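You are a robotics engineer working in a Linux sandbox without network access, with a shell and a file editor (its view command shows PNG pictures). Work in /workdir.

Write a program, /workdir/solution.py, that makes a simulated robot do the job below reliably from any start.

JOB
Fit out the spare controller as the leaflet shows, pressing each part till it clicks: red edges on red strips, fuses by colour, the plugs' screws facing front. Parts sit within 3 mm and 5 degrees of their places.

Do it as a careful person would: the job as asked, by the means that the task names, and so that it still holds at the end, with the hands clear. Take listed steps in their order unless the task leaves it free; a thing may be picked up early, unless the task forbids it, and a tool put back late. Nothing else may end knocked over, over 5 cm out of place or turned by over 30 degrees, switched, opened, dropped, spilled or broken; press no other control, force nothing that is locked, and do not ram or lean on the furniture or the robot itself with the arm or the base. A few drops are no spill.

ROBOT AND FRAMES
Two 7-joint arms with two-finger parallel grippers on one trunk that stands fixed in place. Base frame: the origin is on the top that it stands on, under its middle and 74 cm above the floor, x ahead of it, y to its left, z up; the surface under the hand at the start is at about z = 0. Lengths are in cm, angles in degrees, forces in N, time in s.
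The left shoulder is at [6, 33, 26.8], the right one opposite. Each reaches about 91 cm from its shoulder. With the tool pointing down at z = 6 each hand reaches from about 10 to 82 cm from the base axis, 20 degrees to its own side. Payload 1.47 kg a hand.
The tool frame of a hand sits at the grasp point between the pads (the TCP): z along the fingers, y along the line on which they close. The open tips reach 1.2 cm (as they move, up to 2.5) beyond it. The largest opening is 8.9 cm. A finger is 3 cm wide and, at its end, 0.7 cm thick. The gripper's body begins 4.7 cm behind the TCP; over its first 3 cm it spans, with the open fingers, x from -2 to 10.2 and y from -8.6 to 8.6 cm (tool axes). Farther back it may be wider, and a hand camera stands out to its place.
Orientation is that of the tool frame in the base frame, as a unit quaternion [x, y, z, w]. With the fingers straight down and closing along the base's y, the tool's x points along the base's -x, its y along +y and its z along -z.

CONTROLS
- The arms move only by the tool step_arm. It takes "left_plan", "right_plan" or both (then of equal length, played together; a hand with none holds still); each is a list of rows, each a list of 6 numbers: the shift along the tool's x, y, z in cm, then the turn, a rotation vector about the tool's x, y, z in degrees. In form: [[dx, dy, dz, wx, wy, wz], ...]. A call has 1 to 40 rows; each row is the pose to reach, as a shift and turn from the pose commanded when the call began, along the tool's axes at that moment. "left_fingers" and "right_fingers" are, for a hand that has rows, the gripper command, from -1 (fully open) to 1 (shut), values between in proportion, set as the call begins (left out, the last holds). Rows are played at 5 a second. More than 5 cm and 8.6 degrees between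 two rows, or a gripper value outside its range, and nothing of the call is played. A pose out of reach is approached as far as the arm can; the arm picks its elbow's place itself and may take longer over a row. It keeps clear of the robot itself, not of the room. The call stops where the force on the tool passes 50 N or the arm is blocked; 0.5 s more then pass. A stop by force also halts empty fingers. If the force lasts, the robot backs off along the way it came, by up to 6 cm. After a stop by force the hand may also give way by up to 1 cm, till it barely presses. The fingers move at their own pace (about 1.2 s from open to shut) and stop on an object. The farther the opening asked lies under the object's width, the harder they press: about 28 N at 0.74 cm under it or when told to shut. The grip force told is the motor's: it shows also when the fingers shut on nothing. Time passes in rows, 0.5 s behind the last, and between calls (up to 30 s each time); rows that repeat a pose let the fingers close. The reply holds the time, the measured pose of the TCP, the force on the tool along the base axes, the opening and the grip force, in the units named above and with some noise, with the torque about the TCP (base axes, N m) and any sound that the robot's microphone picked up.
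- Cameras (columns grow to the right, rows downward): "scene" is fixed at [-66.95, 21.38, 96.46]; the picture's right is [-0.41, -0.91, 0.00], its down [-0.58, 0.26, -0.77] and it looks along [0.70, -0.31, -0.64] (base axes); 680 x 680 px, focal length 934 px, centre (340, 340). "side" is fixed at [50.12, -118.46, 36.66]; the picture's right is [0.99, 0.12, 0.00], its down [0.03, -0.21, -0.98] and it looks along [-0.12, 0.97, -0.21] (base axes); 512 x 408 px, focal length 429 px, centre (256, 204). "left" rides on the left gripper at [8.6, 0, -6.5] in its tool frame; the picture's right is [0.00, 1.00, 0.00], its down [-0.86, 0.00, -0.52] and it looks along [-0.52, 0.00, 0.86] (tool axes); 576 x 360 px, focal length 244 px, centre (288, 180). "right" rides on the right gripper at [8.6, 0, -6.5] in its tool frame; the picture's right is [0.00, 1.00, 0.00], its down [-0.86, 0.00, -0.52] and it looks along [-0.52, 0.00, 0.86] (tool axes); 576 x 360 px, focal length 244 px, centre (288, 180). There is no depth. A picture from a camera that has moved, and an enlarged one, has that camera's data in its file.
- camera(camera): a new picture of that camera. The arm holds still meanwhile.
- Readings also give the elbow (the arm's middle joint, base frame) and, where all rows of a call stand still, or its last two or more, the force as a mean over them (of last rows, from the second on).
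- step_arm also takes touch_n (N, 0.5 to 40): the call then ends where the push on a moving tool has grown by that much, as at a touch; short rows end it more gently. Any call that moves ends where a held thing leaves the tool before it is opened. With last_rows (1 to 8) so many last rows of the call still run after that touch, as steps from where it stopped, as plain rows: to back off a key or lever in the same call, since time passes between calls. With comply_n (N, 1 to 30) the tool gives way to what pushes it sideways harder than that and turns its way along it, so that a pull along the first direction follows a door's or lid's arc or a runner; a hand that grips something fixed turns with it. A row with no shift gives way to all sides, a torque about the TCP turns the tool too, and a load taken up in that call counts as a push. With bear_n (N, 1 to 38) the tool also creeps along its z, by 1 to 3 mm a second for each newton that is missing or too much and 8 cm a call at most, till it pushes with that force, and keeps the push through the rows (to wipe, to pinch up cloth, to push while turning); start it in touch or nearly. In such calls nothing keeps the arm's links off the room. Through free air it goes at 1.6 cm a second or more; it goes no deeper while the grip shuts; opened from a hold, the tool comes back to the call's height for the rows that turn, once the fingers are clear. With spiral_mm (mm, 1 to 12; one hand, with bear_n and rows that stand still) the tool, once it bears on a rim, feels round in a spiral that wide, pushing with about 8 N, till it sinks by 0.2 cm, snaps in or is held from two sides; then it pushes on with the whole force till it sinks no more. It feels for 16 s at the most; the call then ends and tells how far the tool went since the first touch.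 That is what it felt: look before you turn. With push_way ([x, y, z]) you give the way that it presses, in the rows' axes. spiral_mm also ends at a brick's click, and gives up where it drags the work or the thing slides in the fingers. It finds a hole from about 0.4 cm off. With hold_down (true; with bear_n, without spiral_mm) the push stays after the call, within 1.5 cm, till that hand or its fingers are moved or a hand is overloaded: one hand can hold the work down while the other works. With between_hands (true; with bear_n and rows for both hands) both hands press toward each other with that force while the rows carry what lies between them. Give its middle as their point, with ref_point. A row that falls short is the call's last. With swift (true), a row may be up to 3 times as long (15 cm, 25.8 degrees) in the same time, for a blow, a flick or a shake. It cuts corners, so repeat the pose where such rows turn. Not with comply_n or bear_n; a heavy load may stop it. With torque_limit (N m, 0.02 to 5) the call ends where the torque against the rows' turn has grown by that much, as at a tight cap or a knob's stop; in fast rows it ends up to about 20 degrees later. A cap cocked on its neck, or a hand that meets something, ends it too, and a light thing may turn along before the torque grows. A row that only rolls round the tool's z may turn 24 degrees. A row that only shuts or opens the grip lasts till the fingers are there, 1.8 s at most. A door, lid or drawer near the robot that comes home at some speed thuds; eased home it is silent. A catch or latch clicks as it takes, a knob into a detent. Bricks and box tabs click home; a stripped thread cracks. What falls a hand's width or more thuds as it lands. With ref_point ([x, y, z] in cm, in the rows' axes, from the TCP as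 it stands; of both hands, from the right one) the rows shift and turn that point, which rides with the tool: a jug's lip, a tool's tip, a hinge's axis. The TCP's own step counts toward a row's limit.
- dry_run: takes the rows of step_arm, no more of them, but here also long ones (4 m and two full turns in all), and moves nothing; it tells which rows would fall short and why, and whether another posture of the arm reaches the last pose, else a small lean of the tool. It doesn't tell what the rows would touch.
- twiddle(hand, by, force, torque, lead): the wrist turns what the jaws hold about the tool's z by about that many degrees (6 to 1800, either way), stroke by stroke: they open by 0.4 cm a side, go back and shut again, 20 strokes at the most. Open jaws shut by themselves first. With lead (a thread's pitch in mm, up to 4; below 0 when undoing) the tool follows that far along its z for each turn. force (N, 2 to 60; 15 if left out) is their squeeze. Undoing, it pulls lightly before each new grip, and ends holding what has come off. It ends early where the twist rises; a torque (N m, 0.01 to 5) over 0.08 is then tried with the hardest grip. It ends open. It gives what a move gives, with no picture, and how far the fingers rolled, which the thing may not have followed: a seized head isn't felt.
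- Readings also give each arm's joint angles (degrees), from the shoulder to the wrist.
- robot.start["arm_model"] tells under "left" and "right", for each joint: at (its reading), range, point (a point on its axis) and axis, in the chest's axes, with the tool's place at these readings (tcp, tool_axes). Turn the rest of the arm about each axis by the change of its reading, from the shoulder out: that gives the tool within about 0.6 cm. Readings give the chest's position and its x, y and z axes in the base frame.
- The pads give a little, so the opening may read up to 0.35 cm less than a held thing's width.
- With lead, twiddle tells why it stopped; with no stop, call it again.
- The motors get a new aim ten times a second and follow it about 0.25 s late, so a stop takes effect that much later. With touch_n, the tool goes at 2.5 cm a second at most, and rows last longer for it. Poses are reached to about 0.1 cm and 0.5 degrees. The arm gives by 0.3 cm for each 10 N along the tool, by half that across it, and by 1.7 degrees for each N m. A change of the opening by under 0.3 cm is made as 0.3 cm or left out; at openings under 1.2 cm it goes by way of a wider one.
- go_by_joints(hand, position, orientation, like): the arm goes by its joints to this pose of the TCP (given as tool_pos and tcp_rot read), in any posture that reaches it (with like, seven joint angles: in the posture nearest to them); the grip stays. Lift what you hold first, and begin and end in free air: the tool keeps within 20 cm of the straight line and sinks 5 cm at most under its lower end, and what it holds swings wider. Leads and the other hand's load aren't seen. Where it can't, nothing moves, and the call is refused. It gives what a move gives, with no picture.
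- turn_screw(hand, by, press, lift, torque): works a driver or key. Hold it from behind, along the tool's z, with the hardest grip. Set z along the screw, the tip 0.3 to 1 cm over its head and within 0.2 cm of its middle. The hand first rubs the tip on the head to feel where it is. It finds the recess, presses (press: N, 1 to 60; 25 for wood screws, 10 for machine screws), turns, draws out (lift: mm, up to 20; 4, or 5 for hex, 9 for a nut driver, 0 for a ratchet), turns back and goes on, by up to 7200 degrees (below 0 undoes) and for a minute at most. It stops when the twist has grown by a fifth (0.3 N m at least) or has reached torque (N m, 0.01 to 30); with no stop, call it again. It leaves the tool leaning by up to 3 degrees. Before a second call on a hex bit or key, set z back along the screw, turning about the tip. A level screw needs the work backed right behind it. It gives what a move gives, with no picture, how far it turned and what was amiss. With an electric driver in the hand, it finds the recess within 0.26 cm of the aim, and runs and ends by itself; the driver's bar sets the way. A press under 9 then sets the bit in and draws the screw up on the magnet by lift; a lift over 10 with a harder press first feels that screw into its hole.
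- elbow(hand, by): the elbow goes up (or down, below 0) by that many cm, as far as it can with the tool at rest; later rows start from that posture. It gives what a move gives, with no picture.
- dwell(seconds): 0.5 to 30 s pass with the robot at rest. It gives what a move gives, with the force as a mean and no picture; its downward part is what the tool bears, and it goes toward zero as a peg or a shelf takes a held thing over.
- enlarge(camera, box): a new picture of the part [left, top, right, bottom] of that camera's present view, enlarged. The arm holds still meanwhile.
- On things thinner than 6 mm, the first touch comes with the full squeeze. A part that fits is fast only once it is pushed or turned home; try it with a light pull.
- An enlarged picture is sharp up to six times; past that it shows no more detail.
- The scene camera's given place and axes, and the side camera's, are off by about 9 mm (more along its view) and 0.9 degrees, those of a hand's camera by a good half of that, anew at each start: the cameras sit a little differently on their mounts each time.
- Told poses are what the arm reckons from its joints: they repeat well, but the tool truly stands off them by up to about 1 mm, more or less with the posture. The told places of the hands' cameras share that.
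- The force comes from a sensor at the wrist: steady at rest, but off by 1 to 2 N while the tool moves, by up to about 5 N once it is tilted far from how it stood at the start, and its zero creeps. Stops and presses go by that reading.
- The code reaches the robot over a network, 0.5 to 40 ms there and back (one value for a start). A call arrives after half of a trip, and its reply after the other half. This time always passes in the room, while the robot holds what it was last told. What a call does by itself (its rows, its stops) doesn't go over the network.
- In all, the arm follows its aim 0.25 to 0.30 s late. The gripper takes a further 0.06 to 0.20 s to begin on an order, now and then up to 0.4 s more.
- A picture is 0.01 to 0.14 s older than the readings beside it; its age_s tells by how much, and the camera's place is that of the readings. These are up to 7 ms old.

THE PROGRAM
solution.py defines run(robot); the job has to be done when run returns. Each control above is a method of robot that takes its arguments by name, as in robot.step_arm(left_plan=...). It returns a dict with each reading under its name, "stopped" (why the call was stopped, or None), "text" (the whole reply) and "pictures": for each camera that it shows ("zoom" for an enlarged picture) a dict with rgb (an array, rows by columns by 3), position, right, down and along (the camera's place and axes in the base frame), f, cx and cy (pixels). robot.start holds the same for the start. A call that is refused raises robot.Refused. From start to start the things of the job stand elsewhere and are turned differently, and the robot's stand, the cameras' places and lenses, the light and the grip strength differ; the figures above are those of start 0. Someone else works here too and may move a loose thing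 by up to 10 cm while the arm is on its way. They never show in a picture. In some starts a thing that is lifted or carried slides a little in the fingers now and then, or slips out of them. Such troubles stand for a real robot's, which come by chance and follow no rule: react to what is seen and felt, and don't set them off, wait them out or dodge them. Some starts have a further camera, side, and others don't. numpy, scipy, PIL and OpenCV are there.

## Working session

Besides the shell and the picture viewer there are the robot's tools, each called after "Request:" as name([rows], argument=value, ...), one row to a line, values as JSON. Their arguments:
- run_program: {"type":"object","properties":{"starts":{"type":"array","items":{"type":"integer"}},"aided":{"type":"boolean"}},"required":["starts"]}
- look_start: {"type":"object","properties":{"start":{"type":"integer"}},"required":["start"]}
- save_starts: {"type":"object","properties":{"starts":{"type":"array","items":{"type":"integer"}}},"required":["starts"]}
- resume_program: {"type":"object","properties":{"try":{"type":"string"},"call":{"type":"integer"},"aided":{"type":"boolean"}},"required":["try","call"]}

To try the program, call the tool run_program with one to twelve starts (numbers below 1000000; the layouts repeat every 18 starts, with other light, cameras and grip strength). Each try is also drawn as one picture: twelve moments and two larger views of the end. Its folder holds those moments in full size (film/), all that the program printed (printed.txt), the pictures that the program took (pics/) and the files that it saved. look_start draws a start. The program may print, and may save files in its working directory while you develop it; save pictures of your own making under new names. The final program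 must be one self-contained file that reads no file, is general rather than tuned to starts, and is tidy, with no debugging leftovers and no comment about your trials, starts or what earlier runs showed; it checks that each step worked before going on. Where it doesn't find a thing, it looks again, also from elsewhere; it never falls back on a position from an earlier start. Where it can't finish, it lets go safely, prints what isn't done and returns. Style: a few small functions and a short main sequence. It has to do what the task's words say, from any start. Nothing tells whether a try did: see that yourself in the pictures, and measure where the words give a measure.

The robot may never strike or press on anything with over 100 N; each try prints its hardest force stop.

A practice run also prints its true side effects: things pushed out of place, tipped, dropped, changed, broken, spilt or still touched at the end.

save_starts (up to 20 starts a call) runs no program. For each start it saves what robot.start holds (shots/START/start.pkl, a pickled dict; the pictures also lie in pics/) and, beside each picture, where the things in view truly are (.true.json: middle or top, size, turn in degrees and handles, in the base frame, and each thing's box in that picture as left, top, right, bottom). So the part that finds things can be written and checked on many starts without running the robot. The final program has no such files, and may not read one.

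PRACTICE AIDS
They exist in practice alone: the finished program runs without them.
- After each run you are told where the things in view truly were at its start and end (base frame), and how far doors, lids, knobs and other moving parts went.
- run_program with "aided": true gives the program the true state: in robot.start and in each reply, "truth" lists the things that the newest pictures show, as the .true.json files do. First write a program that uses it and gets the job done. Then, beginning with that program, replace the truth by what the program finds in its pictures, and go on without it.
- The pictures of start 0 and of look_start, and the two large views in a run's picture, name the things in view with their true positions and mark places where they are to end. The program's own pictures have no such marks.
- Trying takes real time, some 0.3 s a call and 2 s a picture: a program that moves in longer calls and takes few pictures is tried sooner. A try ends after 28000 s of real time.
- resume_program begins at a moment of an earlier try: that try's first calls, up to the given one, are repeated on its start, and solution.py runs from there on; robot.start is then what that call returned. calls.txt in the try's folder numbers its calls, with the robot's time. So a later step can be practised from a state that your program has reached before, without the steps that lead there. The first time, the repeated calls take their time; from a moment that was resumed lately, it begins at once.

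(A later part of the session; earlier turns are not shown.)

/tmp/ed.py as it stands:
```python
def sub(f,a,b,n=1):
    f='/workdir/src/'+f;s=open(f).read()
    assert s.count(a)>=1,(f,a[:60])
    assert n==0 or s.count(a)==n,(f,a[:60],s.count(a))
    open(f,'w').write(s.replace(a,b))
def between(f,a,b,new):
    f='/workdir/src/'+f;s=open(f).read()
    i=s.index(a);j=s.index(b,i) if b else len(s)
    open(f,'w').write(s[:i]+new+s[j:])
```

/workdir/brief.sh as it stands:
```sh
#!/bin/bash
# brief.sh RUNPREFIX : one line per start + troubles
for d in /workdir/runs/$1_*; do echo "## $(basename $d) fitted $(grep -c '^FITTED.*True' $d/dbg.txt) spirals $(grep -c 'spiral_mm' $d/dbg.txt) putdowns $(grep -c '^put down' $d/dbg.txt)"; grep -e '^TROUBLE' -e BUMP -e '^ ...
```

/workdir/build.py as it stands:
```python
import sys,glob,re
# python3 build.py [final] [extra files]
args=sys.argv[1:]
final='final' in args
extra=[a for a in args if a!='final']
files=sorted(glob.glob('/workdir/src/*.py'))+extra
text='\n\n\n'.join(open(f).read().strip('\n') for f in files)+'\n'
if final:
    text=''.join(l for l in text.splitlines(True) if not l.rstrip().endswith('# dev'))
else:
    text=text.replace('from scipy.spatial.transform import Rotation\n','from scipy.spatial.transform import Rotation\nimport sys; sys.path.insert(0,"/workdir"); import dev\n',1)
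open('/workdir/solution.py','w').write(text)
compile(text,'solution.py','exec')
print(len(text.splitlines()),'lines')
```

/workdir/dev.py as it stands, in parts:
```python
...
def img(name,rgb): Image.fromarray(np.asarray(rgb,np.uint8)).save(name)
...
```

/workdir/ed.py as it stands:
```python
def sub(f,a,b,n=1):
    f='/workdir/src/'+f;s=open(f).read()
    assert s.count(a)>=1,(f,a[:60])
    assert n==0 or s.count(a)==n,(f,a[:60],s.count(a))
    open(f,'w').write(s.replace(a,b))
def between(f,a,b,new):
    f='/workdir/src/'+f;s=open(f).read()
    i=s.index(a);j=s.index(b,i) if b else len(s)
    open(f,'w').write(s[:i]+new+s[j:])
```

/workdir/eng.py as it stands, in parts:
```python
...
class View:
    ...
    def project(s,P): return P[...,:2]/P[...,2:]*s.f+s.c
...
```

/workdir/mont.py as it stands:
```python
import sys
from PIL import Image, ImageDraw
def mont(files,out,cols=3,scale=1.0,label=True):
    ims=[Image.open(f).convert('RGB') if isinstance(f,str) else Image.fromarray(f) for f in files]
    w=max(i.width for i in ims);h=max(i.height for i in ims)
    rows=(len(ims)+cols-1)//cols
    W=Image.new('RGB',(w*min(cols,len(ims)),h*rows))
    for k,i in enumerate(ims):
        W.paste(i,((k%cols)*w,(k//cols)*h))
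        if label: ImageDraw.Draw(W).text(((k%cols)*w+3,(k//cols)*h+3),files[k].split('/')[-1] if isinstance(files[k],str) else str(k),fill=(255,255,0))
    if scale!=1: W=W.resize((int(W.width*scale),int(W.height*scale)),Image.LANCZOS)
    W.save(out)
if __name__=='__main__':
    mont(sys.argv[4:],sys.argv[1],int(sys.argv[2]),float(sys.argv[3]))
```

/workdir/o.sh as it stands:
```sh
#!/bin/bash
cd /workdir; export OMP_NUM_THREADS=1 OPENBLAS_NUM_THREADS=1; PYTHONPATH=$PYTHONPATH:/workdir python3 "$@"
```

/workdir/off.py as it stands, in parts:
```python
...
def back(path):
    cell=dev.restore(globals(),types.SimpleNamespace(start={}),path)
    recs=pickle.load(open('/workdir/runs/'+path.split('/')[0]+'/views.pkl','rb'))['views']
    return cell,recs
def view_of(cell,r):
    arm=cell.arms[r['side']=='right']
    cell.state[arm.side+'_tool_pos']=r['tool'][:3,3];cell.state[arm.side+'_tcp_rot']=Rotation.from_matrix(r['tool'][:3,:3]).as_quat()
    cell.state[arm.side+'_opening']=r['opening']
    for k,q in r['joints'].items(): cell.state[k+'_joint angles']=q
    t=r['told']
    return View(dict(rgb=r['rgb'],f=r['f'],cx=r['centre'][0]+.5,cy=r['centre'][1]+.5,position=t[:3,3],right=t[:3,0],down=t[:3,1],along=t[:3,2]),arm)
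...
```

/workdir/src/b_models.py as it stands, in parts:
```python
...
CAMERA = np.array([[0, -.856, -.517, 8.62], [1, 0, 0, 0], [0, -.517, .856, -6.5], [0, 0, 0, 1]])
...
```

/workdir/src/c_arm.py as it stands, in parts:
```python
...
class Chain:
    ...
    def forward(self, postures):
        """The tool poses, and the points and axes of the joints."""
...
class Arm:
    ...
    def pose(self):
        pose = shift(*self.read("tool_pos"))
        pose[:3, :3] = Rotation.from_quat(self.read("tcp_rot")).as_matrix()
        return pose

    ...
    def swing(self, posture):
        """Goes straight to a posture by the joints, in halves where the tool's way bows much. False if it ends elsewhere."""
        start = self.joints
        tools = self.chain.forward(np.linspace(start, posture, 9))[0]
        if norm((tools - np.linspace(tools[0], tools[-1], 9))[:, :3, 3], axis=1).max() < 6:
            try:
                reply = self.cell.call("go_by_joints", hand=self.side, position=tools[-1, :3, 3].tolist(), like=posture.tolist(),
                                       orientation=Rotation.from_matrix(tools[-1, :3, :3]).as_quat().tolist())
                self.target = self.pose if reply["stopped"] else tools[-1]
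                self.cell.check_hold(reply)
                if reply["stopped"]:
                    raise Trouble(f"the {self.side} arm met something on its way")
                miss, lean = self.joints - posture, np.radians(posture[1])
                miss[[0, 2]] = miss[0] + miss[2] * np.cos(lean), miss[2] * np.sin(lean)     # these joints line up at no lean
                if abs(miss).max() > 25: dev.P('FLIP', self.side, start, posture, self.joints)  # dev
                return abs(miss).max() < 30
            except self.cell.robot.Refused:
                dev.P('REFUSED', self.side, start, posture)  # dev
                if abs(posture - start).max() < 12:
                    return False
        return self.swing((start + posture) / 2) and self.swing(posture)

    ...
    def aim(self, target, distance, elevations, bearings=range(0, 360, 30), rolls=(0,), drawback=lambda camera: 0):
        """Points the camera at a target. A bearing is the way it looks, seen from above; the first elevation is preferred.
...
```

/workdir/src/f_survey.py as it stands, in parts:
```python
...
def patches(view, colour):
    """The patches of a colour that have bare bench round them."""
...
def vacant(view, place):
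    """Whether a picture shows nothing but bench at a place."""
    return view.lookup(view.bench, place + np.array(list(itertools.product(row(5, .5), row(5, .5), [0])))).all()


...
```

```bash
cd /workdir && cat > /tmp/e8.py <<'EOF'
import sys;sys.path.insert(0,'/workdir')
from ed import *
sub('c_arm.py','''                self.target = self.pose if reply["stopped"] else tools[-1]
''','''                self.part and dev.P('   CARRY', self.side, tools[0, :3, 3].round(), tools[-1, :3, 3].round(), 'top %.0f' % tools[:, 2, 3].max(), 'now', self.pose[:3, 3].round(), 'dq %.0f' % abs(posture - start).max())  # dev
                self.target = self.pose if reply["stopped"] else tools[-1]
''')
EOF
python3 /tmp/e8.py; python3 build.py
```

```text
1746 lines
```

Request:
run_program(starts=[70,71,72,73,74,75,76,77])

```text
start 70: the program ran to its end; ended at 1764 s after 975 calls; force stops 0; side effects: none; picture: runs/063_start70/film.png
truly, at the start (base frame, cm): stepper driver middle [42.0, -7.8, 0.7], turned -56.0 degrees; stepper driver middle [42.6, 11.5, 0.7], turned -62.0 degrees; stepper driver middle [17.7, 3.7, 0.7], turned 110.0 degrees; stepper driver middle [35.6, 3.9, 0.7], turned 125.0 degrees; stepper driver middle [40.7, -12.7, 0.7], turned 43.0 degrees; processor board middle [49.2, 10.3, 0.7], turned 156.0 degrees; relay middle [31.9, 9.6, 0.9], turned -159.0 degrees; red fuse middle [30.0, -52.3, 0.2], turned 153.0 degrees; yellow fuse middle [21.0, -40.5, 1.4], turned -57.0 degrees; small terminal plug middle [29.7, -37.8, 1.1], turned -61.0 degrees; medium terminal plug middle [18.6, -17.3, 1.1], turned -69.0 degrees; large terminal plug middle [33.5, -29.1, 0.7], turned 91.0 degrees; fan bridge middle [41.6, -31.7,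 2.2], turned -102.0 degrees; fan middle [38.3, -55.3, 0.8], turned -67.0 degrees; controller leaflet middle [59.0, -17.4, 13.3], turned -84.0 degrees; fuse holder middle [22.1, -42.1, 0.6], turned -57.0 degrees
truly, at the end (base frame, cm): stepper driver middle [29.3, -7.4, 2.6], turned -90.0 degrees; stepper driver middle [29.3, -15.8, 2.6], turned -90.0 degrees; stepper driver middle [29.3, -13.0, 2.6], turned -90.0 degrees; stepper driver middle [29.3, -18.6, 2.6], turned -90.0 degrees; stepper driver middle [29.3, -10.2, 2.6], turned -90.0 degrees; processor board middle [24.5, -7.5, 2.1], turned -90.0 degrees; relay middle [24.4, -13.8, 3.1], turned 91.0 degrees; red fuse middle [24.5, -17.6, 2.4], turned 90.0 degrees; yellow fuse middle [24.5, -20.4, 2.4], turned 89.0 degrees; small terminal plug middle [33.5, -7.4, 2.4], turned -91.0 degrees; medium terminal plug middle [33.5, -12.2, 2.4], turned -90.0 degrees; large terminal plug middle [33.5, -18.0, 2.4], turned -90.0 degrees; fan bridge middle [29.3, -13.0, 3.4], turned -90.0 degrees; fan middle [29.3, -13.0, 5.8], turned 0.0 degrees; whale rib middle [19.5, 46.7, 5.1], turned 0.0 degrees; fuse holder middle [22.1, -42.1, 0.6], turned -57.0 degrees
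red fuse: the other hand missed the red fuse

start 71: the program ran to its end; ended at 1875 s after 1043 calls; force stops 0; side effects: none; picture: runs/063_start71/film.png
truly, at the start (base frame, cm): stepper driver middle [40.3, -7.4, 0.7], turned 60.0 degrees; stepper driver middle [20.4, -10.4, 0.7], turned 116.0 degrees; stepper driver middle [29.7, 10.9, 0.7], turned -167.0 degrees; stepper driver middle [46.5, 12.3, 0.7], turned 94.0 degrees; stepper driver middle [37.0, 1.5, 0.7], turned -95.0 degrees; processor board middle [13.2, -1.9, 0.7], turned 81.0 degrees; relay middle [38.5, 12.5, 0.9], turned -11.0 degrees; red fuse middle [40.7, -51.7, 0.2], turned 88.0 degrees; yellow fuse middle [21.5, -37.3, 0.2], turned -168.0 degrees; small terminal plug middle [24.1, -29.9, 1.1], turned -94.0 degrees; medium terminal plug middle [33.6, -29.3, 1.1], turned -88.0 degrees; large terminal plug middle [43.2, -30.0, 1.1], turned -107.0 degrees; fan bridge middle [25.1, -56.7, 2.2], turned 4.0 degrees; fan middle [38.1, -43.9, 0.8], turned -121.0 degrees; controller leaflet middle [59.8, -15.2, 13.3], turned -90.0 degrees; fuse holder middle [30.5, -44.5, 0.6], turned -90.0 degrees
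truly, at the end (base frame, cm): stepper driver middle [29.3, -13.0, 2.7], turned -90.0 degrees; stepper driver middle [29.3, -15.8, 2.6], turned -90.0 degrees; stepper driver middle [29.3, -10.2, 2.6], turned -90.0 degrees; stepper driver middle [29.3, -18.6, 2.6], turned -90.0 degrees; stepper driver middle [29.3, -7.4, 2.6], turned -90.0 degrees; processor board middle [24.5, -7.5, 2.1], turned -91.0 degrees; relay middle [24.5, -13.8, 3.0], turned 90.0 degrees; red fuse middle [24.5, -17.6, 2.4], turned 90.0 degrees; yellow fuse middle [24.5, -20.4, 2.4], turned 90.0 degrees; small terminal plug middle [33.5, -7.4, 2.4], turned -90.0 degrees; medium terminal plug middle [33.5, -12.2, 2.4], turned -90.0 degrees; large terminal plug middle [33.5, -18.0, 2.4], turned -90.0 degrees; fan bridge middle [29.3, -13.0, 3.4], turned 90.0 degrees; fan middle [29.3, -13.0, 5.8], turned -90.0 degrees; whale rib middle [19.5, 46.7, 5.1], turned 0.0 degrees; fuse holder middle [30.5, -44.5, 0.6], turned -90.0 degrees

start 72: the program ran to its end; ended at 1949 s after 1057 calls; force stops 1, the hardest at 50 N; side effects: none; picture: runs/063_start72/film.png
truly, at the start (base frame, cm): stepper driver middle [27.2, -33.1, 0.7], turned 84.0 degrees; stepper driver middle [43.8, -23.6, 0.7], turned 151.0 degrees; stepper driver middle [22.8, -1.5, 0.7], turned 107.0 degrees; stepper driver middle [20.5, -27.1, 0.7], turned -97.0 degrees; stepper driver middle [20.3, 20.1, 0.7], turned 130.0 degrees; processor board middle [37.1, -7.0, 0.7], turned 48.0 degrees; relay middle [10.3, 2.7, 0.9], turned 160.0 degrees; red fuse middle [53.1, -37.1, 1.4], turned -74.0 degrees; yellow fuse middle [52.0, -33.2, 1.4], turned -74.0 degrees; small terminal plug middle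 [44.6, -29.8, 0.7], turned 1.0 degrees; medium terminal plug middle [43.1, -13.9, 1.1], turned -44.0 degrees; large terminal plug middle [47.9, -26.6, 1.1], turned -54.0 degrees; fan bridge middle [72.6, -30.2, 2.2], turned -107.0 degrees; fan middle [41.0, -37.4, 0.8], turned -138.0 degrees; controller leaflet middle [56.4, -1.9, 13.3], turned -54.0 degrees; fuse holder middle [52.5, -35.1, 0.6], turned -74.0 degrees
truly, at the end (base frame, cm): stepper driver middle [26.0, -12.8, 2.6], turned -45.0 degrees; stepper driver middle [27.9, -14.8, 2.6], turned -45.0 degrees; stepper driver middle [29.9, -16.7, 2.6], turned -44.0 degrees; stepper driver middle [33.9, -20.7, 2.6], turned -45.0 degrees; stepper driver middle [31.9, -18.7, 2.6], turned -44.0 degrees; processor board middle [22.7, -16.3, 2.2], turned -45.0 degrees; relay middle [27.1, -20.7, 3.0], turned -45.0 degrees; red fuse middle [29.8, -23.4, 2.4], turned -46.0 degrees; yellow fuse middle [31.8, -25.4, 2.5], turned -45.0 degrees; small terminal plug middle [28.9, -9.8, 2.4], turned -45.0 degrees; medium terminal plug middle [32.3, -13.2, 2.4], turned -45.0 degrees; large terminal plug middle [36.4, -17.3, 2.4], turned -44.0 degrees; fan bridge middle [29.9, -16.7, 3.4], turned -45.0 degrees; fan middle [29.9, -16.7, 5.8], turned -135.0 degrees
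stepper driver 3: the stepper driver 3 is no longer where it was

start 73: the program ran to its end; ended at 1639 s after 946 calls; force stops 0; side effects: none; picture: runs/063_start73/film.png
truly, at the start (base frame, cm): stepper driver middle [46.1, -13.1, 0.7], turned -71.0 degrees; stepper driver middle [45.3, 15.1, 0.7], turned -48.0 degrees; stepper driver middle [36.6, 12.2, 0.7], turned -99.0 degrees; stepper driver middle [17.3, -12.1, 0.7], turned -55.0 degrees; stepper driver middle [35.2, 7.0, 0.7], turned -11.0 degrees; processor board middle [24.3, 9.2, 0.7], turned -134.0 degrees; relay middle [39.7, -16.8, 0.9], turned -10.0 degrees; red fuse middle [38.5, -57.3, 0.2], turned 4.0 degrees; yellow fuse middle [25.5, -38.9, 0.2], turned -42.0 degrees; small terminal plug middle [33.0, -33.5, 0.7], turned -148.0 degrees; medium terminal plug middle [27.9, -26.4, 0.7], turned 28.0 degrees; large terminal plug middle [23.2, -29.0, 1.1], turned -90.0 degrees; fan bridge middle [40.2, -31.3, 2.2], turned -85.0 degrees; fan middle [22.1, -48.5, 0.8], turned 104.0 degrees; controller leaflet middle [60.8, -8.0, 13.3], turned -95.0 degrees; fuse holder middle [30.5, -44.5, 0.6], turned -90.0 degrees
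truly, at the end (base frame, cm): stepper driver middle [29.3, -10.2, 2.7], turned -90.0 degrees; stepper driver middle [29.3, -18.6, 2.6], turned -90.0 degrees; stepper driver middle [29.3, -13.0, 2.6], turned -90.0 degrees; stepper driver middle [29.3, -7.4, 2.6], turned -90.0 degrees; stepper driver middle [29.3, -15.8, 2.6], turned -91.0 degrees; processor board middle [24.5, -7.5, 2.2], turned -90.0 degrees; relay middle [24.4, -13.8, 3.1], turned 91.0 degrees; red fuse middle [24.5, -17.6, 2.4], turned 90.0 degrees; yellow fuse middle [24.5, -20.4, 2.4], turned -90.0 degrees; small terminal plug middle [33.5, -7.4, 2.4], turned -89.0 degrees; medium terminal plug middle [33.5, -12.2, 2.4], turned -90.0 degrees; large terminal plug middle [33.5, -18.0, 2.4], turned -90.0 degrees; fan bridge middle [29.3, -13.0, 3.4], turned -90.0 degrees; fan middle [29.3, -13.0, 5.8], turned -180.0 degrees; whale rib middle [19.5, 46.7, 5.1], turned 0.0 degrees; fuse holder middle [30.5, -44.5, 0.6], turned -90.0 degrees

start 74: the program ran to its end; ended at 1968 s after 1498 calls; force stops 0; side effects: none; picture: runs/063_start74/film.png
truly, at the start (base frame, cm): stepper driver middle [28.8, -2.8, 0.7], turned 42.0 degrees; stepper driver middle [25.4, 26.1, 0.7], turned 37.0 degrees; stepper driver middle [31.3, 1.9, 0.7], turned -27.0 degrees; stepper driver middle [1.8, -19.0, 0.7], turned -169.0 degrees; stepper driver middle [21.7, -21.1, 0.8], turned 16.0 degrees; processor board middle [43.1, -14.9, 0.7], turned -86.0 degrees; relay middle [17.6, -0.8, 0.9], turned -29.0 degrees; red fuse middle [52.3, -44.4, 0.2], turned 108.0 degrees; yellow fuse middle [56.0, -29.9, 1.4], turned -41.0 degrees; small terminal plug middle [48.1, -23.5,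 1.1], turned -66.0 degrees; medium terminal plug middle [37.2, -23.2, 0.7], turned -110.0 degrees; large terminal plug middle [32.9, -27.7, 1.1], turned -43.0 degrees; fan bridge middle [67.1, -16.7, 2.2], turned 118.0 degrees; fan middle [29.0, -42.8, 0.8], turned -40.0 degrees; fuse holder middle [57.5, -31.3, 0.6], turned -41.0 degrees; controller leaflet middle [46.3, 8.1, 13.3], turned -43.0 degrees
truly, at the end (base frame, cm): stepper driver middle [26.4, -13.2, 2.7], turned -44.0 degrees; stepper driver middle [28.4, -15.2, 2.6], turned -45.0 degrees; stepper driver middle [24.4, -11.2, 2.6], turned -45.0 degrees; stepper driver middle [1.8, -19.0, 0.7], turned -169.0 degrees; stepper driver middle [22.4, -9.3, 2.6], turned -45.0 degrees; processor board middle [43.1, -14.9, 0.7], turned -86.0 degrees; relay middle [17.6, -0.8, 0.9], turned -29.0 degrees; red fuse middle [52.3, -44.4, 0.2], turned 108.0 degrees; yellow fuse middle [56.0, -29.9, 1.4], turned -41.0 degrees; small terminal plug middle [48.1, -23.5, 1.1], turned -66.0 degrees; medium terminal plug middle [37.2, -23.2, 0.7], turned -110.0 degrees; large terminal plug middle [32.9, -27.7, 1.1], turned -43.0 degrees; fan bridge middle [67.1, -16.7, 2.2], turned 118.0 degrees; fan middle [29.0, -42.8, 0.8], turned -40.0 degrees; controller leaflet middle [46.3, 8.1, 13.3], turned -43.0 degrees
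stepper driver 4: the stepper driver 4 slipped out of the fingers
stepper driver 5: the stepper driver 5 is nowhere to be found
stepper driver 5: the stepper driver 5 is nowhere to be found
stepper driver 5: the stepper driver 5 is nowhere to be found
stepper driver 5: the stepper driver 5 is nowhere to be found
stepper driver 5: the stepper driver 5 is nowhere to be found
stepper driver 5: the stepper driver 5 is nowhere to be found
stepper driver 5: the stepper driver 5 is nowhere to be found
stepper driver 5: the stepper driver 5 is nowhere to be found
stepper driver 5: the stepper driver 5 is nowhere to be found
stepper driver 5: the stepper driver 5 is nowhere to be found
Stopped: the stepper driver 5 could not be handled. Not fitted: stepper driver 5, processor board, relay, red fuse, yellow fuse, 3-pole plug, 4-pole plug, 6-pole plug, fan bridge, fan

start 75: the program ran to its end; ended at 3088 s after 1609 calls; force stops 0; side effects: none; picture: runs/063_start75/film.png
truly, at the start (base frame, cm): stepper driver middle [25.8, -26.0, 0.7], turned 83.0 degrees; stepper driver middle [18.6, -2.3, 0.7], turned 110.0 degrees; stepper driver middle [29.5, -12.6, 0.7], turned -62.0 degrees; stepper driver middle [50.9, -29.9, 0.7], turned 169.0 degrees; stepper driver middle [46.9, -19.7, 0.7], turned -154.0 degrees; processor board middle [36.8, -8.0, 0.7], turned -94.0 degrees; relay middle [26.6, -4.2, 0.9], turned -134.0 degrees; red fuse middle [57.1, -55.7, 1.4], turned -18.0 degrees; yellow fuse middle [52.0, -44.0, 0.2], turned -88.0 degrees; small terminal plug middle [43.0, -44.9, 1.1], turned -22.0 degrees; medium terminal plug middle [33.0, -38.4, 0.7], turned -144.0 degrees; large terminal plug middle [50.6, -15.8, 0.7], turned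 -73.0 degrees; fan bridge middle [76.0, -28.4, 2.2], turned -54.0 degrees; fan middle [57.7, -37.3, 0.8], turned 128.0 degrees; controller leaflet middle [55.2, 2.0, 13.3], turned -50.0 degrees; fuse holder middle [55.2, -55.1, 0.6], turned -18.0 degrees
truly, at the end (base frame, cm): stepper driver middle [35.0, -21.8, 2.6], turned -44.0 degrees; stepper driver middle [39.0, -25.8, 2.6], turned -45.0 degrees; stepper driver middle [33.0, -19.8, 2.6], turned -45.0 degrees; stepper driver middle [37.0, -23.8, 2.6], turned -45.0 degrees; stepper driver middle [40.9, -27.8, 2.6], turned -45.0 degrees; processor board middle [29.8, -23.4, 2.1], turned -45.0 degrees; relay middle [34.2, -27.8, 3.0], turned -45.0 degrees; red fuse middle [36.9, -30.4, 2.4], turned -45.0 degrees; yellow fuse middle [38.8, -32.4, 2.4], turned -46.0 degrees; small terminal plug middle [36.0, -16.9, 2.4], turned -45.0 degrees; medium terminal plug middle [39.4, -20.3, 2.4], turned -45.0 degrees; large terminal plug middle [43.5, -24.4, 2.4], turned -45.0 degrees; fan bridge middle [37.0, -23.8, 3.4], turned -45.0 degrees; fan middle [37.0, -23.8, 5.8], turned 135.0 degrees
stepper driver 1: the stepper driver 1 is no longer where it was
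3-pole plug: the 3-pole plug slipped out of the fingers
3-pole plug: the 3-pole plug slipped out of the fingers
3-pole plug: the 3-pole plug is no longer where it was
3-pole plug: the 3-pole plug is nowhere to be found
3-pole plug: the 3-pole plug is caught
3-pole plug: the 3-pole plug is nowhere to be found
3-pole plug: the 3-pole plug is no longer where it was
3-pole plug: the 3-pole plug is nowhere to be found
3-pole plug: the 3-pole plug isn't where it should be in the fingers
fan bridge: the fan bridge slipped out of the fingers

start 76: the program ran to its end; ended at 2102 s after 1149 calls; force stops 0; side effects: none; picture: runs/063_start76/film.png
truly, at the start (base frame, cm): stepper driver middle [46.0, -17.2, 0.7], turned -6.0 degrees; stepper driver middle [22.1, -28.4, 0.7], turned 136.0 degrees; stepper driver middle [34.7, -4.1, 0.7], turned -78.0 degrees; stepper driver middle [6.7, -20.4, 0.7], turned 134.0 degrees; processor board middle [40.7, -9.8, 0.7], turned 159.0 degrees; relay middle [14.0, 0.4, 0.9], turned -118.0 degrees; red fuse middle [50.4, -48.2, 0.2], turned -42.0 degrees; yellow fuse middle [47.2, -26.3, 0.2], turned 135.0 degrees; small terminal plug middle [45.1, -24.8, 1.1], turned -60.0 degrees; medium terminal plug middle [40.0, -29.4, 0.7], turned 29.0 degrees; large terminal plug middle [51.5, -22.9, 0.7], turned 54.0 degrees; fan bridge middle [38.8, -40.8, 2.2], turned -65.0 degrees; fan middle [66.2, -28.0, 0.8], turned 65.0 degrees; controller leaflet middle [49.0, 3.0, 13.3], turned -43.0 degrees; fuse holder middle [53.0, -38.2, 0.6], turned -45.0 degrees; belt idler middle [61.9, -56.2, 0.6], turned -45.0 degrees
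truly, at the end (base frame, cm): stepper driver middle [31.9, -18.7, 2.6], turned -45.0 degrees; stepper driver middle [26.0, -12.8, 2.6], turned -45.0 degrees; stepper driver middle [29.9, -16.8, 2.6], turned -46.0 degrees; stepper driver middle [27.9, -14.8, 2.7], turned -45.0 degrees; stepper driver middle [33.9, -20.7, 2.6], turned -46.0 degrees; processor board middle [22.7, -16.3, 2.1], turned -46.0 degrees; relay middle [27.1, -20.7, 3.1], turned -45.0 degrees; red fuse middle [29.8, -23.4, 2.4], turned -44.0 degrees; yellow fuse middle [31.8, -25.4, 2.4], turned 135.0 degrees; small terminal plug middle [28.9, -9.8, 2.4], turned -44.0 degrees; medium terminal plug middle [32.3, -13.2, 2.4], turned -46.0 degrees; large terminal plug middle [36.4, -17.3, 2.4], turned -45.0 degrees; fan bridge middle [29.9, -16.7, 3.4], turned -45.0 degrees; fan middle [29.9, -16.7, 5.8], turned 135.0 degrees
stepper driver 3: the stepper driver 3 slipped out of the fingers
stepper driver 5: the fingers met something beside the stepper driver 5

start 77: the program ran to its end; ended at 1821 s after 980 calls; force stops 0; side effects: none; picture: runs/063_start77/film.png
truly, at the start (base frame, cm): stepper driver middle [30.3, 8.8, 0.7], turned 111.0 degrees; stepper driver middle [30.4, 1.4, 0.7], turned -35.0 degrees; stepper driver middle [24.7, 25.7, 0.7], turned 80.0 degrees; stepper driver middle [46.5, 18.0, 0.7], turned -19.0 degrees; stepper driver middle [27.3, 19.7, 0.7], turned 171.0 degrees; processor board middle [39.5, 28.7, 0.7], turned -144.0 degrees; relay middle [32.4, 13.9, 0.9], turned -31.0 degrees; red fuse middle [29.7, -46.1, 1.4], turned -79.0 degrees; yellow fuse middle [28.9, -42.2, 1.4], turned -79.0 degrees; small terminal plug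 middle [17.5, -28.4, 1.1], turned -98.0 degrees; medium terminal plug middle [17.2, -14.3, 1.1], turned -73.0 degrees; large terminal plug middle [32.9, -27.9, 1.1], turned -99.0 degrees; fan bridge middle [52.3, -42.4, 2.2], turned 133.0 degrees; fan middle [36.7, -51.2, 0.8], turned 121.0 degrees; controller leaflet middle [53.6, -9.3, 13.3], turned -90.0 degrees; fuse holder middle [29.3, -44.1, 0.6], turned -79.0 degrees
truly, at the end (base frame, cm): stepper driver middle [29.3, -13.0, 2.6], turned -90.0 degrees; stepper driver middle [29.3, -7.4, 2.6], turned -90.0 degrees; stepper driver middle [29.3, -18.6, 2.6], turned -90.0 degrees; stepper driver middle [29.3, -10.2, 2.6], turned -90.0 degrees; stepper driver middle [29.3, -15.8, 2.6], turned -90.0 degrees; processor board middle [24.5, -7.6, 2.1], turned -90.0 degrees; relay middle [24.5, -13.8, 3.0], turned -89.0 degrees; red fuse middle [24.5, -17.6, 2.4], turned -90.0 degrees; yellow fuse middle [24.5, -20.4, 2.4], turned -90.0 degrees; small terminal plug middle [33.5, -7.4, 2.4], turned -90.0 degrees; medium terminal plug middle [33.5, -12.2, 2.4], turned -90.0 degrees; large terminal plug middle [33.5, -18.0, 2.4], turned -90.0 degrees; fan bridge middle [29.3, -13.0, 3.4], turned -90.0 degrees; fan middle [29.3, -13.0, 5.8], turned -180.0 degrees; fuse holder middle [29.3, -44.1, 0.6], turned -79.0 degrees; controller leaflet middle [53.6, -9.3, 13.3], turned -90.0 degrees
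```

```bash
cd /workdir; ./brief.sh 063; grep -l "hardest press\|leant" runs/063*/dbg.txt; grep -h NEAR runs/063*/dbg.txt | sort -k6 -n | head -5; grep -e inspect -e "^=====" -e TROUBLE -e lookout runs/063_start74/dbg.txt | cut -c1-120 | head -50; grep -e inspect -e "^=====" runs/058_start56/dbg.txt | head -14
```

```text
## 063_start70 fitted 14 spirals 0 putdowns 1
TROUBLE red fuse the other hand missed the red fuse t=915
## 063_start71 fitted 14 spirals 1 putdowns 3
## 063_start72 fitted 14 spirals 0 putdowns 3
TROUBLE stepper driver 3 the stepper driver 3 is no longer where it was t=428
   BUMP {'bear_n': 24, 'push_way': [0.0, -0.0, 1.0], 'comply_n': 1} [('left_tool_pos', [32.1, -10.48, 14.82]), ('left_wrist_force', [-0.6, -1.6, 0.5]), ('left_joint angle
## 063_start73 fitted 14 spirals 0 putdowns 0
## 063_start74 fitted 4 spirals 0 putdowns 1
   ~ go_by_joints #389 t=647.3 ['stopped (left hand): the held thing left the tool; the commanded pose is now the measured one']
TROUBLE stepper driver 4 the stepper driver 4 slipped out of the fingers t=647
TROUBLE stepper driver 5 the stepper driver 5 is nowhere to be found t=921
## 063_start75 fitted 14 spirals 0 putdowns 2
TROUBLE stepper driver 1 the stepper driver 1 is no longer where it was t=114
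   BUMP {} [('left_tool_pos', [30.64, 9.73, 15.78]), ('left_wrist_force', [-0.3, 0.7, -0.5]), ('left_joint angles', [82.1, -46.1, -45.4, 165.8, 123.2, -3.1, 6.2]), ('righ
   BUMP {} [('left_tool_pos', [30.42, 9.73, 15.52]), ('left_wrist_force', [-0.4, 0.8, -0.3]), ('left_joint angles', [81.1, -45.6, -43.2, 167.3, 117.6, -2.5, 13.7]), ('rig
   ~ step_arm #722 t=1314.4 ['hardest press of base, trunk or arm so far: 60 N', 'stopped in row 6 (right hand): the held thing left the tool; the commanded pose is now t
TROUBLE 3-pole plug the 3-pole plug slipped out of the fingers t=1314
   ~ step_arm #769 t=1436.7 ['hardest press of base, trunk or arm so far: 60 N', 'stopped in row 3 (left hand): the held thing left the tool; the commanded pose is now th
TROUBLE 3-pole plug the 3-pole plug slipped out of the fingers t=1437
TROUBLE 3-pole plug the 3-pole plug is no longer where it was t=1487
TROUBLE 3-pole plug the 3-pole plug is nowhere to be found t=1665
TROUBLE 3-pole plug the 3-pole plug is caught t=1722
TROUBLE 3-pole plug the 3-pole plug is nowhere to be found t=1906
TROUBLE 3-pole plug the 3-pole plug is no longer where it was t=1962
## 063_start76 fitted 14 spirals 0 putdowns 3
   ~ step_arm #261 t=412.1 ['stopped in row 6 (left hand): the held thing left the tool; the commanded pose is now the measured o']
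TROUBLE stepper driver 3 the stepper driver 3 slipped out of the fingers t=412
TROUBLE stepper driver 5 the fingers met something beside the stepper driver 5 t=806
## 063_start77 fitted 14 spirals 0 putdowns 1
runs/063_start75/dbg.txt
   NEAR left step_arm #191 3 0.5 [ 82.1 -46.1 -45.4 165.8 123.2  -3.1   6.2]
   NEAR left step_arm #317 3 0.9 [ 81.1 -45.6 -43.2 167.3 117.6  -2.5  13.7]
   NEAR left go_by_joints #235 11 1.7 [ 45.   46.2  71.4  99.2 128.7 -65.   41. ]
   NEAR left go_by_joints #318 5 2.8 [ 66.7 -47.4 -33.8 157.5  87.1  21.2  14.3]
   NEAR left go_by_joints #319 5 2.8 [ 48.6 -47.1 -21.7 147.7  58.2  48.2  14.3]
inspect right [ 27.5 -17.5   1. ] fan bridge quality 0.10 t=87 False
inspect left [ 23.9 -19.1   1. ] fan bridge quality 0.00 t=100 False
inspect right [28.3 -9.7  1. ] fan bridge quality 0.12 t=113 False
inspect right [ 29. -16.   1.] fan bridge quality 0.06 t=124 False
inspect right [ 66.8 -17.    1. ] fan bridge quality 0.36 t=135 False
inspect right [ 57.6 -31.4   1. ] fan bridge quality 0.00 t=145 False
inspect right [ 70.4 -17.7   1. ] fan bridge quality 0.76 t=155 False
===== stepper driver 1 t=155.1 cpu 55
inspect left [ 22.4 -20.9   1. ] stepper driver 1 quality 0.81 t=171 False
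===== stepper driver 2 t=266.7 cpu 79
inspect left [31.9  1.6  1. ] stepper driver 2 quality 0.74 t=282 False
===== stepper driver 3 t=373.7 cpu 112
inspect right [29.3 -2.4  1. ] stepper driver 3 quality 0.86 t=393 False
inspect right [18.6  6.3  1. ] stepper driver 3 quality 0.85 t=450 False
===== stepper driver 4 t=550.7 cpu 166
inspect left [25.9 26.4  1. ] stepper driver 4 quality 0.86 t=577 False
TROUBLE stepper driver 4 the stepper driver 4 slipped out of the fingers t=647
inspect left [  1.1 -19.3   1. ] stepper driver 4 quality 0.00 t=709 False
inspect right [ 41.4 -25.7   1. ] stepper driver 4 quality 0.86 t=740 False
===== stepper driver 5 t=822.6 cpu 305
inspect left [  1.1 -19.3   1. ] stepper driver 5 quality 0.00 t=836 False
TROUBLE stepper driver 5 the stepper driver 5 is nowhere to be found t=921
inspect left [  1.1 -19.    1. ] stepper driver 5 quality 0.00 t=938 False
TROUBLE stepper driver 5 the stepper driver 5 is nowhere to be found t=1023
inspect left [  1.1 -19.    1. ] stepper driver 5 quality 0.00 t=1040 False
TROUBLE stepper driver 5 the stepper driver 5 is nowhere to be found t=1133
inspect left [  1.1 -19.    1. ] stepper driver 5 quality 0.00 t=1150 False
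TROUBLE stepper driver 5 the stepper driver 5 is nowhere to be found t=1241
inspect left [  1.2 -19.1   1. ] stepper driver 5 quality 0.00 t=1259 False
TROUBLE stepper driver 5 the stepper driver 5 is nowhere to be found t=1356
inspect left [  1.1 -19.1   1. ] stepper driver 5 quality 0.00 t=1378 False
TROUBLE stepper driver 5 the stepper driver 5 is nowhere to be found t=1472
inspect left [  1.1 -19.1   1. ] stepper driver 5 quality 0.00 t=1491 False
TROUBLE stepper driver 5 the stepper driver 5 is nowhere to be found t=1577
inspect left [  1.2 -19.1   1. ] stepper driver 5 quality 0.00 t=1594 False
TROUBLE stepper driver 5 the stepper driver 5 is nowhere to be found t=1672
inspect left [  1.1 -19.1   1. ] stepper driver 5 quality 0.00 t=1689 False
TROUBLE stepper driver 5 the stepper driver 5 is nowhere to be found t=1774
inspect left [  1.2 -19.2   1. ] stepper driver 5 quality 0.00 t=1859 False
TROUBLE stepper driver 5 the stepper driver 5 is nowhere to be found t=1962
inspect right [ 27.2 -17.3   1. ] fan bridge quality 0.04 t=88 False
inspect left [ 22.6 -18.6   1. ] fan bridge quality 0.00 t=101 False
inspect right [ 66.7 -17.    1. ] fan bridge quality 0.77 t=116 False
===== stepper driver 1 t=116.0 cpu 35
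inspect left [ 22.3 -20.9   1. ] stepper driver 1 quality 0.76 t=135 False
===== stepper driver 2 t=231.0 cpu 58
inspect left [31.8  1.7  1. ] stepper driver 2 quality 0.75 t=247 False
inspect right [29.2 -2.3  1. ] stepper driver 2 quality 0.78 t=294 False
inspect right [18.1  9.7  1. ] stepper driver 2 quality 0.83 t=357 False
===== stepper driver 3 t=454.0 cpu 115
inspect left [30.3  6.7  1. ] stepper driver 3 quality 0.72 t=469 False
inspect right [18.6  8.9  1. ] stepper driver 3 quality 0.65 t=526 False
===== stepper driver 4 t=616.0 cpu 164
inspect left [25.9 26.5  1. ] stepper driver 4 quality 0.83 t=644 False
```

```bash
cd /workdir && cat > t8.py <<'EOF'
from off import *
import off,time
cell,recs=back('063_start74/ck04')
print([s for s in cell.sightings if s.colour=='blue'])
S=[r for r in recs if r['tag']=='survey'][:90]
P=np.array([1.8,-19,.7]);fs=[]
for k,r in enumerate(S):
    v=view_of(cell,r);p=v.project(P)
    if (p>0).all() and (p<v.size).all():
        ps=[s for s in patches(v,'blue') if norm(s.place-P)<3]
        print(k,r['side'],r['told'][:3,3].round(),ps, vacant(v,P))
        im=v.rgb.copy();cv2.circle(im,tuple(int(x) for x in p),20,(255,0,255));dev.img('v/r%02d.png'%k,im);fs.append('v/r%02d.png'%k)
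open('/tmp/fs','w').write(' '.join(fs[-9:]))
view_of(cell,recs[-1])
for arm in cell.arms:
    got=[]
    arm.travel=lambda q: got.append(q) and False
    arm.aim(P,24,(85,75,62,50,40))
    print(arm.side,len(got),[(arm.chain.forward(q)[0][0]@CAMERA)[:3,3].round() for q in got[:3]])
EOF
./o.sh t8.py; python3 mont.py v/m.png 3 0.9 $(cat /tmp/fs)
```

```text
[Sighting(colour='blue', place=array([  1.065, -19.278,   1.   ]), area=np.float64(0.4067793099134922)), Sighting(colour='blue', place=array([  1.068, -19.256,   1.   ]), area=np.float64(0.7636492699233614))]
0 right [ 28. -30.  50.] [Sighting(colour='blue', place=array([  1.07 , -19.235,   1.   ]), area=np.float64(0.40212021665219866))] False
1 right [ 28. -30.  50.] [Sighting(colour='blue', place=array([  1.083, -19.255,   1.   ]), area=np.float64(0.7792083083866801))] False
5 left [26. 14. 50.] [] False
6 left [26. 14. 50.] [Sighting(colour='blue', place=array([  1.082, -19.164,   1.   ]), area=np.float64(0.6345360212766502))] False
15 left [30. -6. 49.] [] False
18 left [30. -6. 49.] [Sighting(colour='blue', place=array([  1.153, -19.16 ,   1.   ]), area=np.float64(0.5625075654229126))] False
20 right [ 28. -48.  50.] [] False
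24 right [ 28. -48.  50.] [] False
25 left [24. 29. 50.] [] False
28 left [24. 29. 50.] [Sighting(colour='blue', place=array([  1.114, -18.866,   1.   ]), area=np.float64(0.7393774772887084))] False
30 right [ 28. -30.  50.] [Sighting(colour='blue', place=array([  1.065, -19.278,   1.   ]), area=np.float64(0.4067793099134922))] False
31 right [ 28. -30.  50.] [Sighting(colour='blue', place=array([  1.068, -19.256,   1.   ]), area=np.float64(0.7636492699233614))] False
35 right [ 28. -30.  50.] [Sighting(colour='blue', place=array([  1.02 , -19.201,   1.   ]), area=np.float64(0.3646265305815586))] False
36 right [ 28. -30.  50.] [Sighting(colour='blue', place=array([  1.053, -19.234,   1.   ]), area=np.float64(0.7854973949480506))] False
45 right [ 48. -26.  50.] [] False
47 right [ 48. -26.  50.] [Sighting(colour='blue', place=array([  0.946, -19.172,   1.   ]), area=np.float64(0.27170764419343885))] False
50 left [30. -6. 49.] [] False
54 left [30. -6. 49.] [] False
55 right [ 28. -48.  50.] [Sighting(colour='blue', place=array([  1.189, -19.265,   1.   ]), area=np.float64(0.4465182350089552))] False
56 right [ 28. -48.  50.] [Sighting(colour='blue', place=array([  1.22 , -19.319,   1.   ]), area=np.float64(0.9710506792511043))] False
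65 right [ 55. -45.  50.] [] False
67 right [ 55. -45.  50.] [] False
75 right [ 12. -12.  50.] [Sighting(colour='blue', place=array([  1.132, -19.287,   1.   ]), area=np.float64(0.5675178988591573))] False
76 right [ 12. -12.  50.] [Sighting(colour='blue', place=array([  1.131, -19.253,   1.   ]), area=np.float64(0.8961491364963116))] False
80 left [12. 12. 50.] [Sighting(colour='blue', place=array([  1.124, -19.045,   1.   ]), area=np.float64(0.6446983005397557))] False
84 left [12. 12. 50.] [Sighting(colour='blue', place=array([  1.108, -19.027,   1.   ]), area=np.float64(1.0260612956208652))] False
85 right [ 15. -62.  50.] [] False
86 right [ 15. -62.  50.] [] False
left 8 [array([ 18., -10.,  15.]), array([ 18., -10.,  15.]), array([ 18., -10.,  15.])]
right 8 [array([  0., -20.,  25.]), array([  0., -20.,  25.]), array([  1., -21.,  25.])]
```

View /workdir/v/m.png

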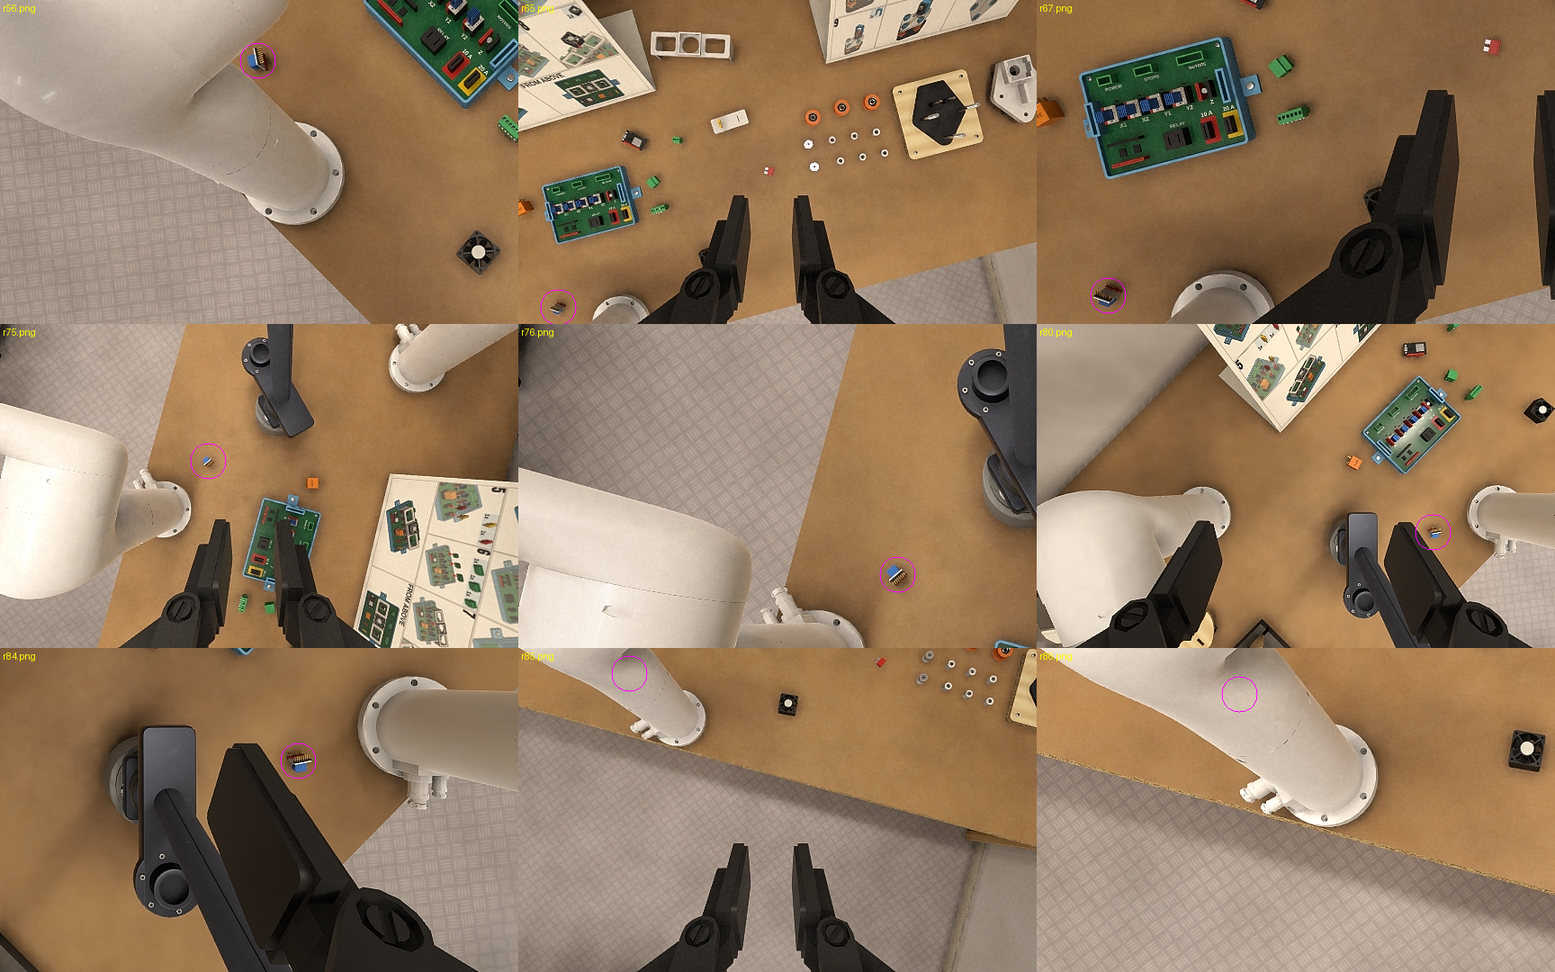

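```bash
cd /workdir && grep -n -B8 -A3 BUMP runs/063_start75/dbg.txt | grep -v -e guess -e "^.*track" | cut -c1-330 | head -40; cat > t8.py <<'EOF'
from off import *
import off,time
cell,recs=back('063_start74/ck04')
L=[r for r in recs if r['tag'] in('wide','part') and norm(np.array(r['spot'][:2])-[1.5,-19])<3]
fs=[]
for k,r in enumerate(L[:6]):
    print(r['tag'],r['side'],r['told'][:3,3].round());dev.img('v/r%02d.png'%k,r['rgb']);fs.append('v/r%02d.png'%k)
open('/tmp/fs','w').write(' '.join(fs))
EOF
./o.sh t8.py; python3 mont.py v/m.png 3 0.8 $(cat /tmp/fs); grep -h ELBOW runs/063*/dbg.txt runs/059*/dbg.txt | sort -k5 -n -r | head -8
```

```text
147-grasp 2.04 2.03 27.8 [-0.5 -0.1 -0.2]
148-   CARRY left [ 26. -25.  10.] [22. -7. 17.] top 17 now [22. -7. 17.] dq 101
149-   CARRY left [22. -7. 16.] [33.  7. 13.] top 16 now [33.  7. 13.] dq 39
151-   [o006]
152-facing stepper driver 2 2 False 0.802
153-take 1.33 1.3 [-2.7 -1.4  0.2] [ 2.   1.3 -0.4] [0. 0. 0. 0. 0. 0.]
154-   ~ step_arm #191 t=294.7 ['the left forearm leant on something, up to 46 N', 'hardest press of base, trunk or arm so far: 44 N', 'stopped in row 5 (left hand): the arm was blocked (forearm on something outside); the commanded pose']
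155:   BUMP {} [('left_tool_pos', [30.64, 9.73, 15.78]), ('left_wrist_force', [-0.3, 0.7, -0.5]), ('left_joint angles', [82.1, -46.1, -45.4, 165.8, 123.2, -3.1, 6.2]), ('right_tool_pos', [33.41, 2.93, 15.53]), ('right_wrist_force', [-0.3, -0.4, -0.3]), ('right_joint angles', [48.4, -7.9, -0.6, 146.7, 65.8, 26.5, 64.8]), ("left j
156-   ELBOW left #191 elbow 17.4 tool 4.3 gap 0.5 [ 82.1 -46.1 -45.4 165.8 123.2  -3.1   6.2]
157-   NEAR left step_arm #191 3 0.5 [ 82.1 -46.1 -45.4 165.8 123.2  -3.1   6.2]
158-   ~ go_by_joints #192 t=296.1 ['hardest press of base, trunk or arm so far: 44 N']
--
364-   [o016]
365-facing stepper driver 4 2 False 1.153
366-   ~ step_arm #313 t=525.3 ['hardest press of base, trunk or arm so far: 44 N']
367-   ~ step_arm #314 t=527.0 ['hardest press of base, trunk or arm so far: 44 N']
368-   ~ step_arm #315 t=528.4 ['hardest press of base, trunk or arm so far: 44 N']
369-take 1.29 1.3 [-2.3 -1.   0.2] [ 1.2  0.9 -0.7] [0. 0. 0. 0. 0. 0.]
370-   ~ step_arm #316 t=529.6 ['hardest press of base, trunk or arm so far: 44 N']
371-   ~ step_arm #317 t=533.1 ['the left forearm leant on something, up to 60 N', 'hardest press of base, trunk or arm so far: 60 N', 'stopped in row 6 (left hand): the arm was blocked (forearm on something outside); the commanded pose']
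372:   BUMP {} [('left_tool_pos', [30.42, 9.73, 15.52]), ('left_wrist_force', [-0.4, 0.8, -0.3]), ('left_joint angles', [81.1, -45.6, -43.2, 167.3, 117.6, -2.5, 13.7]), ('right_tool_pos', [33.37, 2.95, 15.48]), ('right_wrist_force', [-0.1, -0.6, 0.3]), ('right_joint angles', [48.2, -7.9, 0.1, 146.9, 66.2, 25.6, -115.5]), ("left 
373-   ELBOW left #317 elbow 17.2 tool 4.3 gap 0.9 [ 81.1 -45.6 -43.2 167.3 117.6  -2.5  13.7]
374-   NEAR left step_arm #317 3 0.9 [ 81.1 -45.6 -43.2 167.3 117.6  -2.5  13.7]
375-   ~ go_by_joints #318 t=534.5 ['hardest press of base, trunk or arm so far: 60 N']
wide left [ 17. -10.  16.]
part left [ 17. -10.  16.]
part left [ 21. -20.  13.]
wide left [ 17. -10.  16.]
part left [ 17. -10.  16.]
part left [ 21. -20.  13.]
   ELBOW left #191 elbow 17.4 tool 4.3 gap 0.5 [ 82.1 -46.1 -45.4 165.8 123.2  -3.1   6.2]
   ELBOW left #317 elbow 17.2 tool 4.3 gap 0.9 [ 81.1 -45.6 -43.2 167.3 117.6  -2.5  13.7]
   ELBOW right #665 elbow 13.1 tool 6.0 gap 16.2 [  1.9 -46.6   4.8 174.4  54.   31.1  64.3]
   ELBOW right #763 elbow 13.0 tool 6.0 gap 18.8 [ 76.7  -5.5 -55.2 168.3 -57.1 -41.5  -4.9]
   ELBOW right #418 elbow 12.6 tool 6.0 gap 16.5 [  2.2 -44.3   1.4 174.2  58.7  31.3  56.7]
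   ELBOW right #111 elbow 12.6 tool 6.0 gap 16.6 [  2.6 -44.5   1.6 174.3  58.5  31.   57.2]
   ELBOW right #894 elbow 11.8 tool 7.0 gap 19.5 [ -7.2 -53.  -44.7 171.9 -40.9  59.   62. ]
   ELBOW left #204 elbow 11.4 tool 7.2 gap 26.6 [  58.   -26.6    2.8  167.6  -20.9   33.8 -102.4]
```

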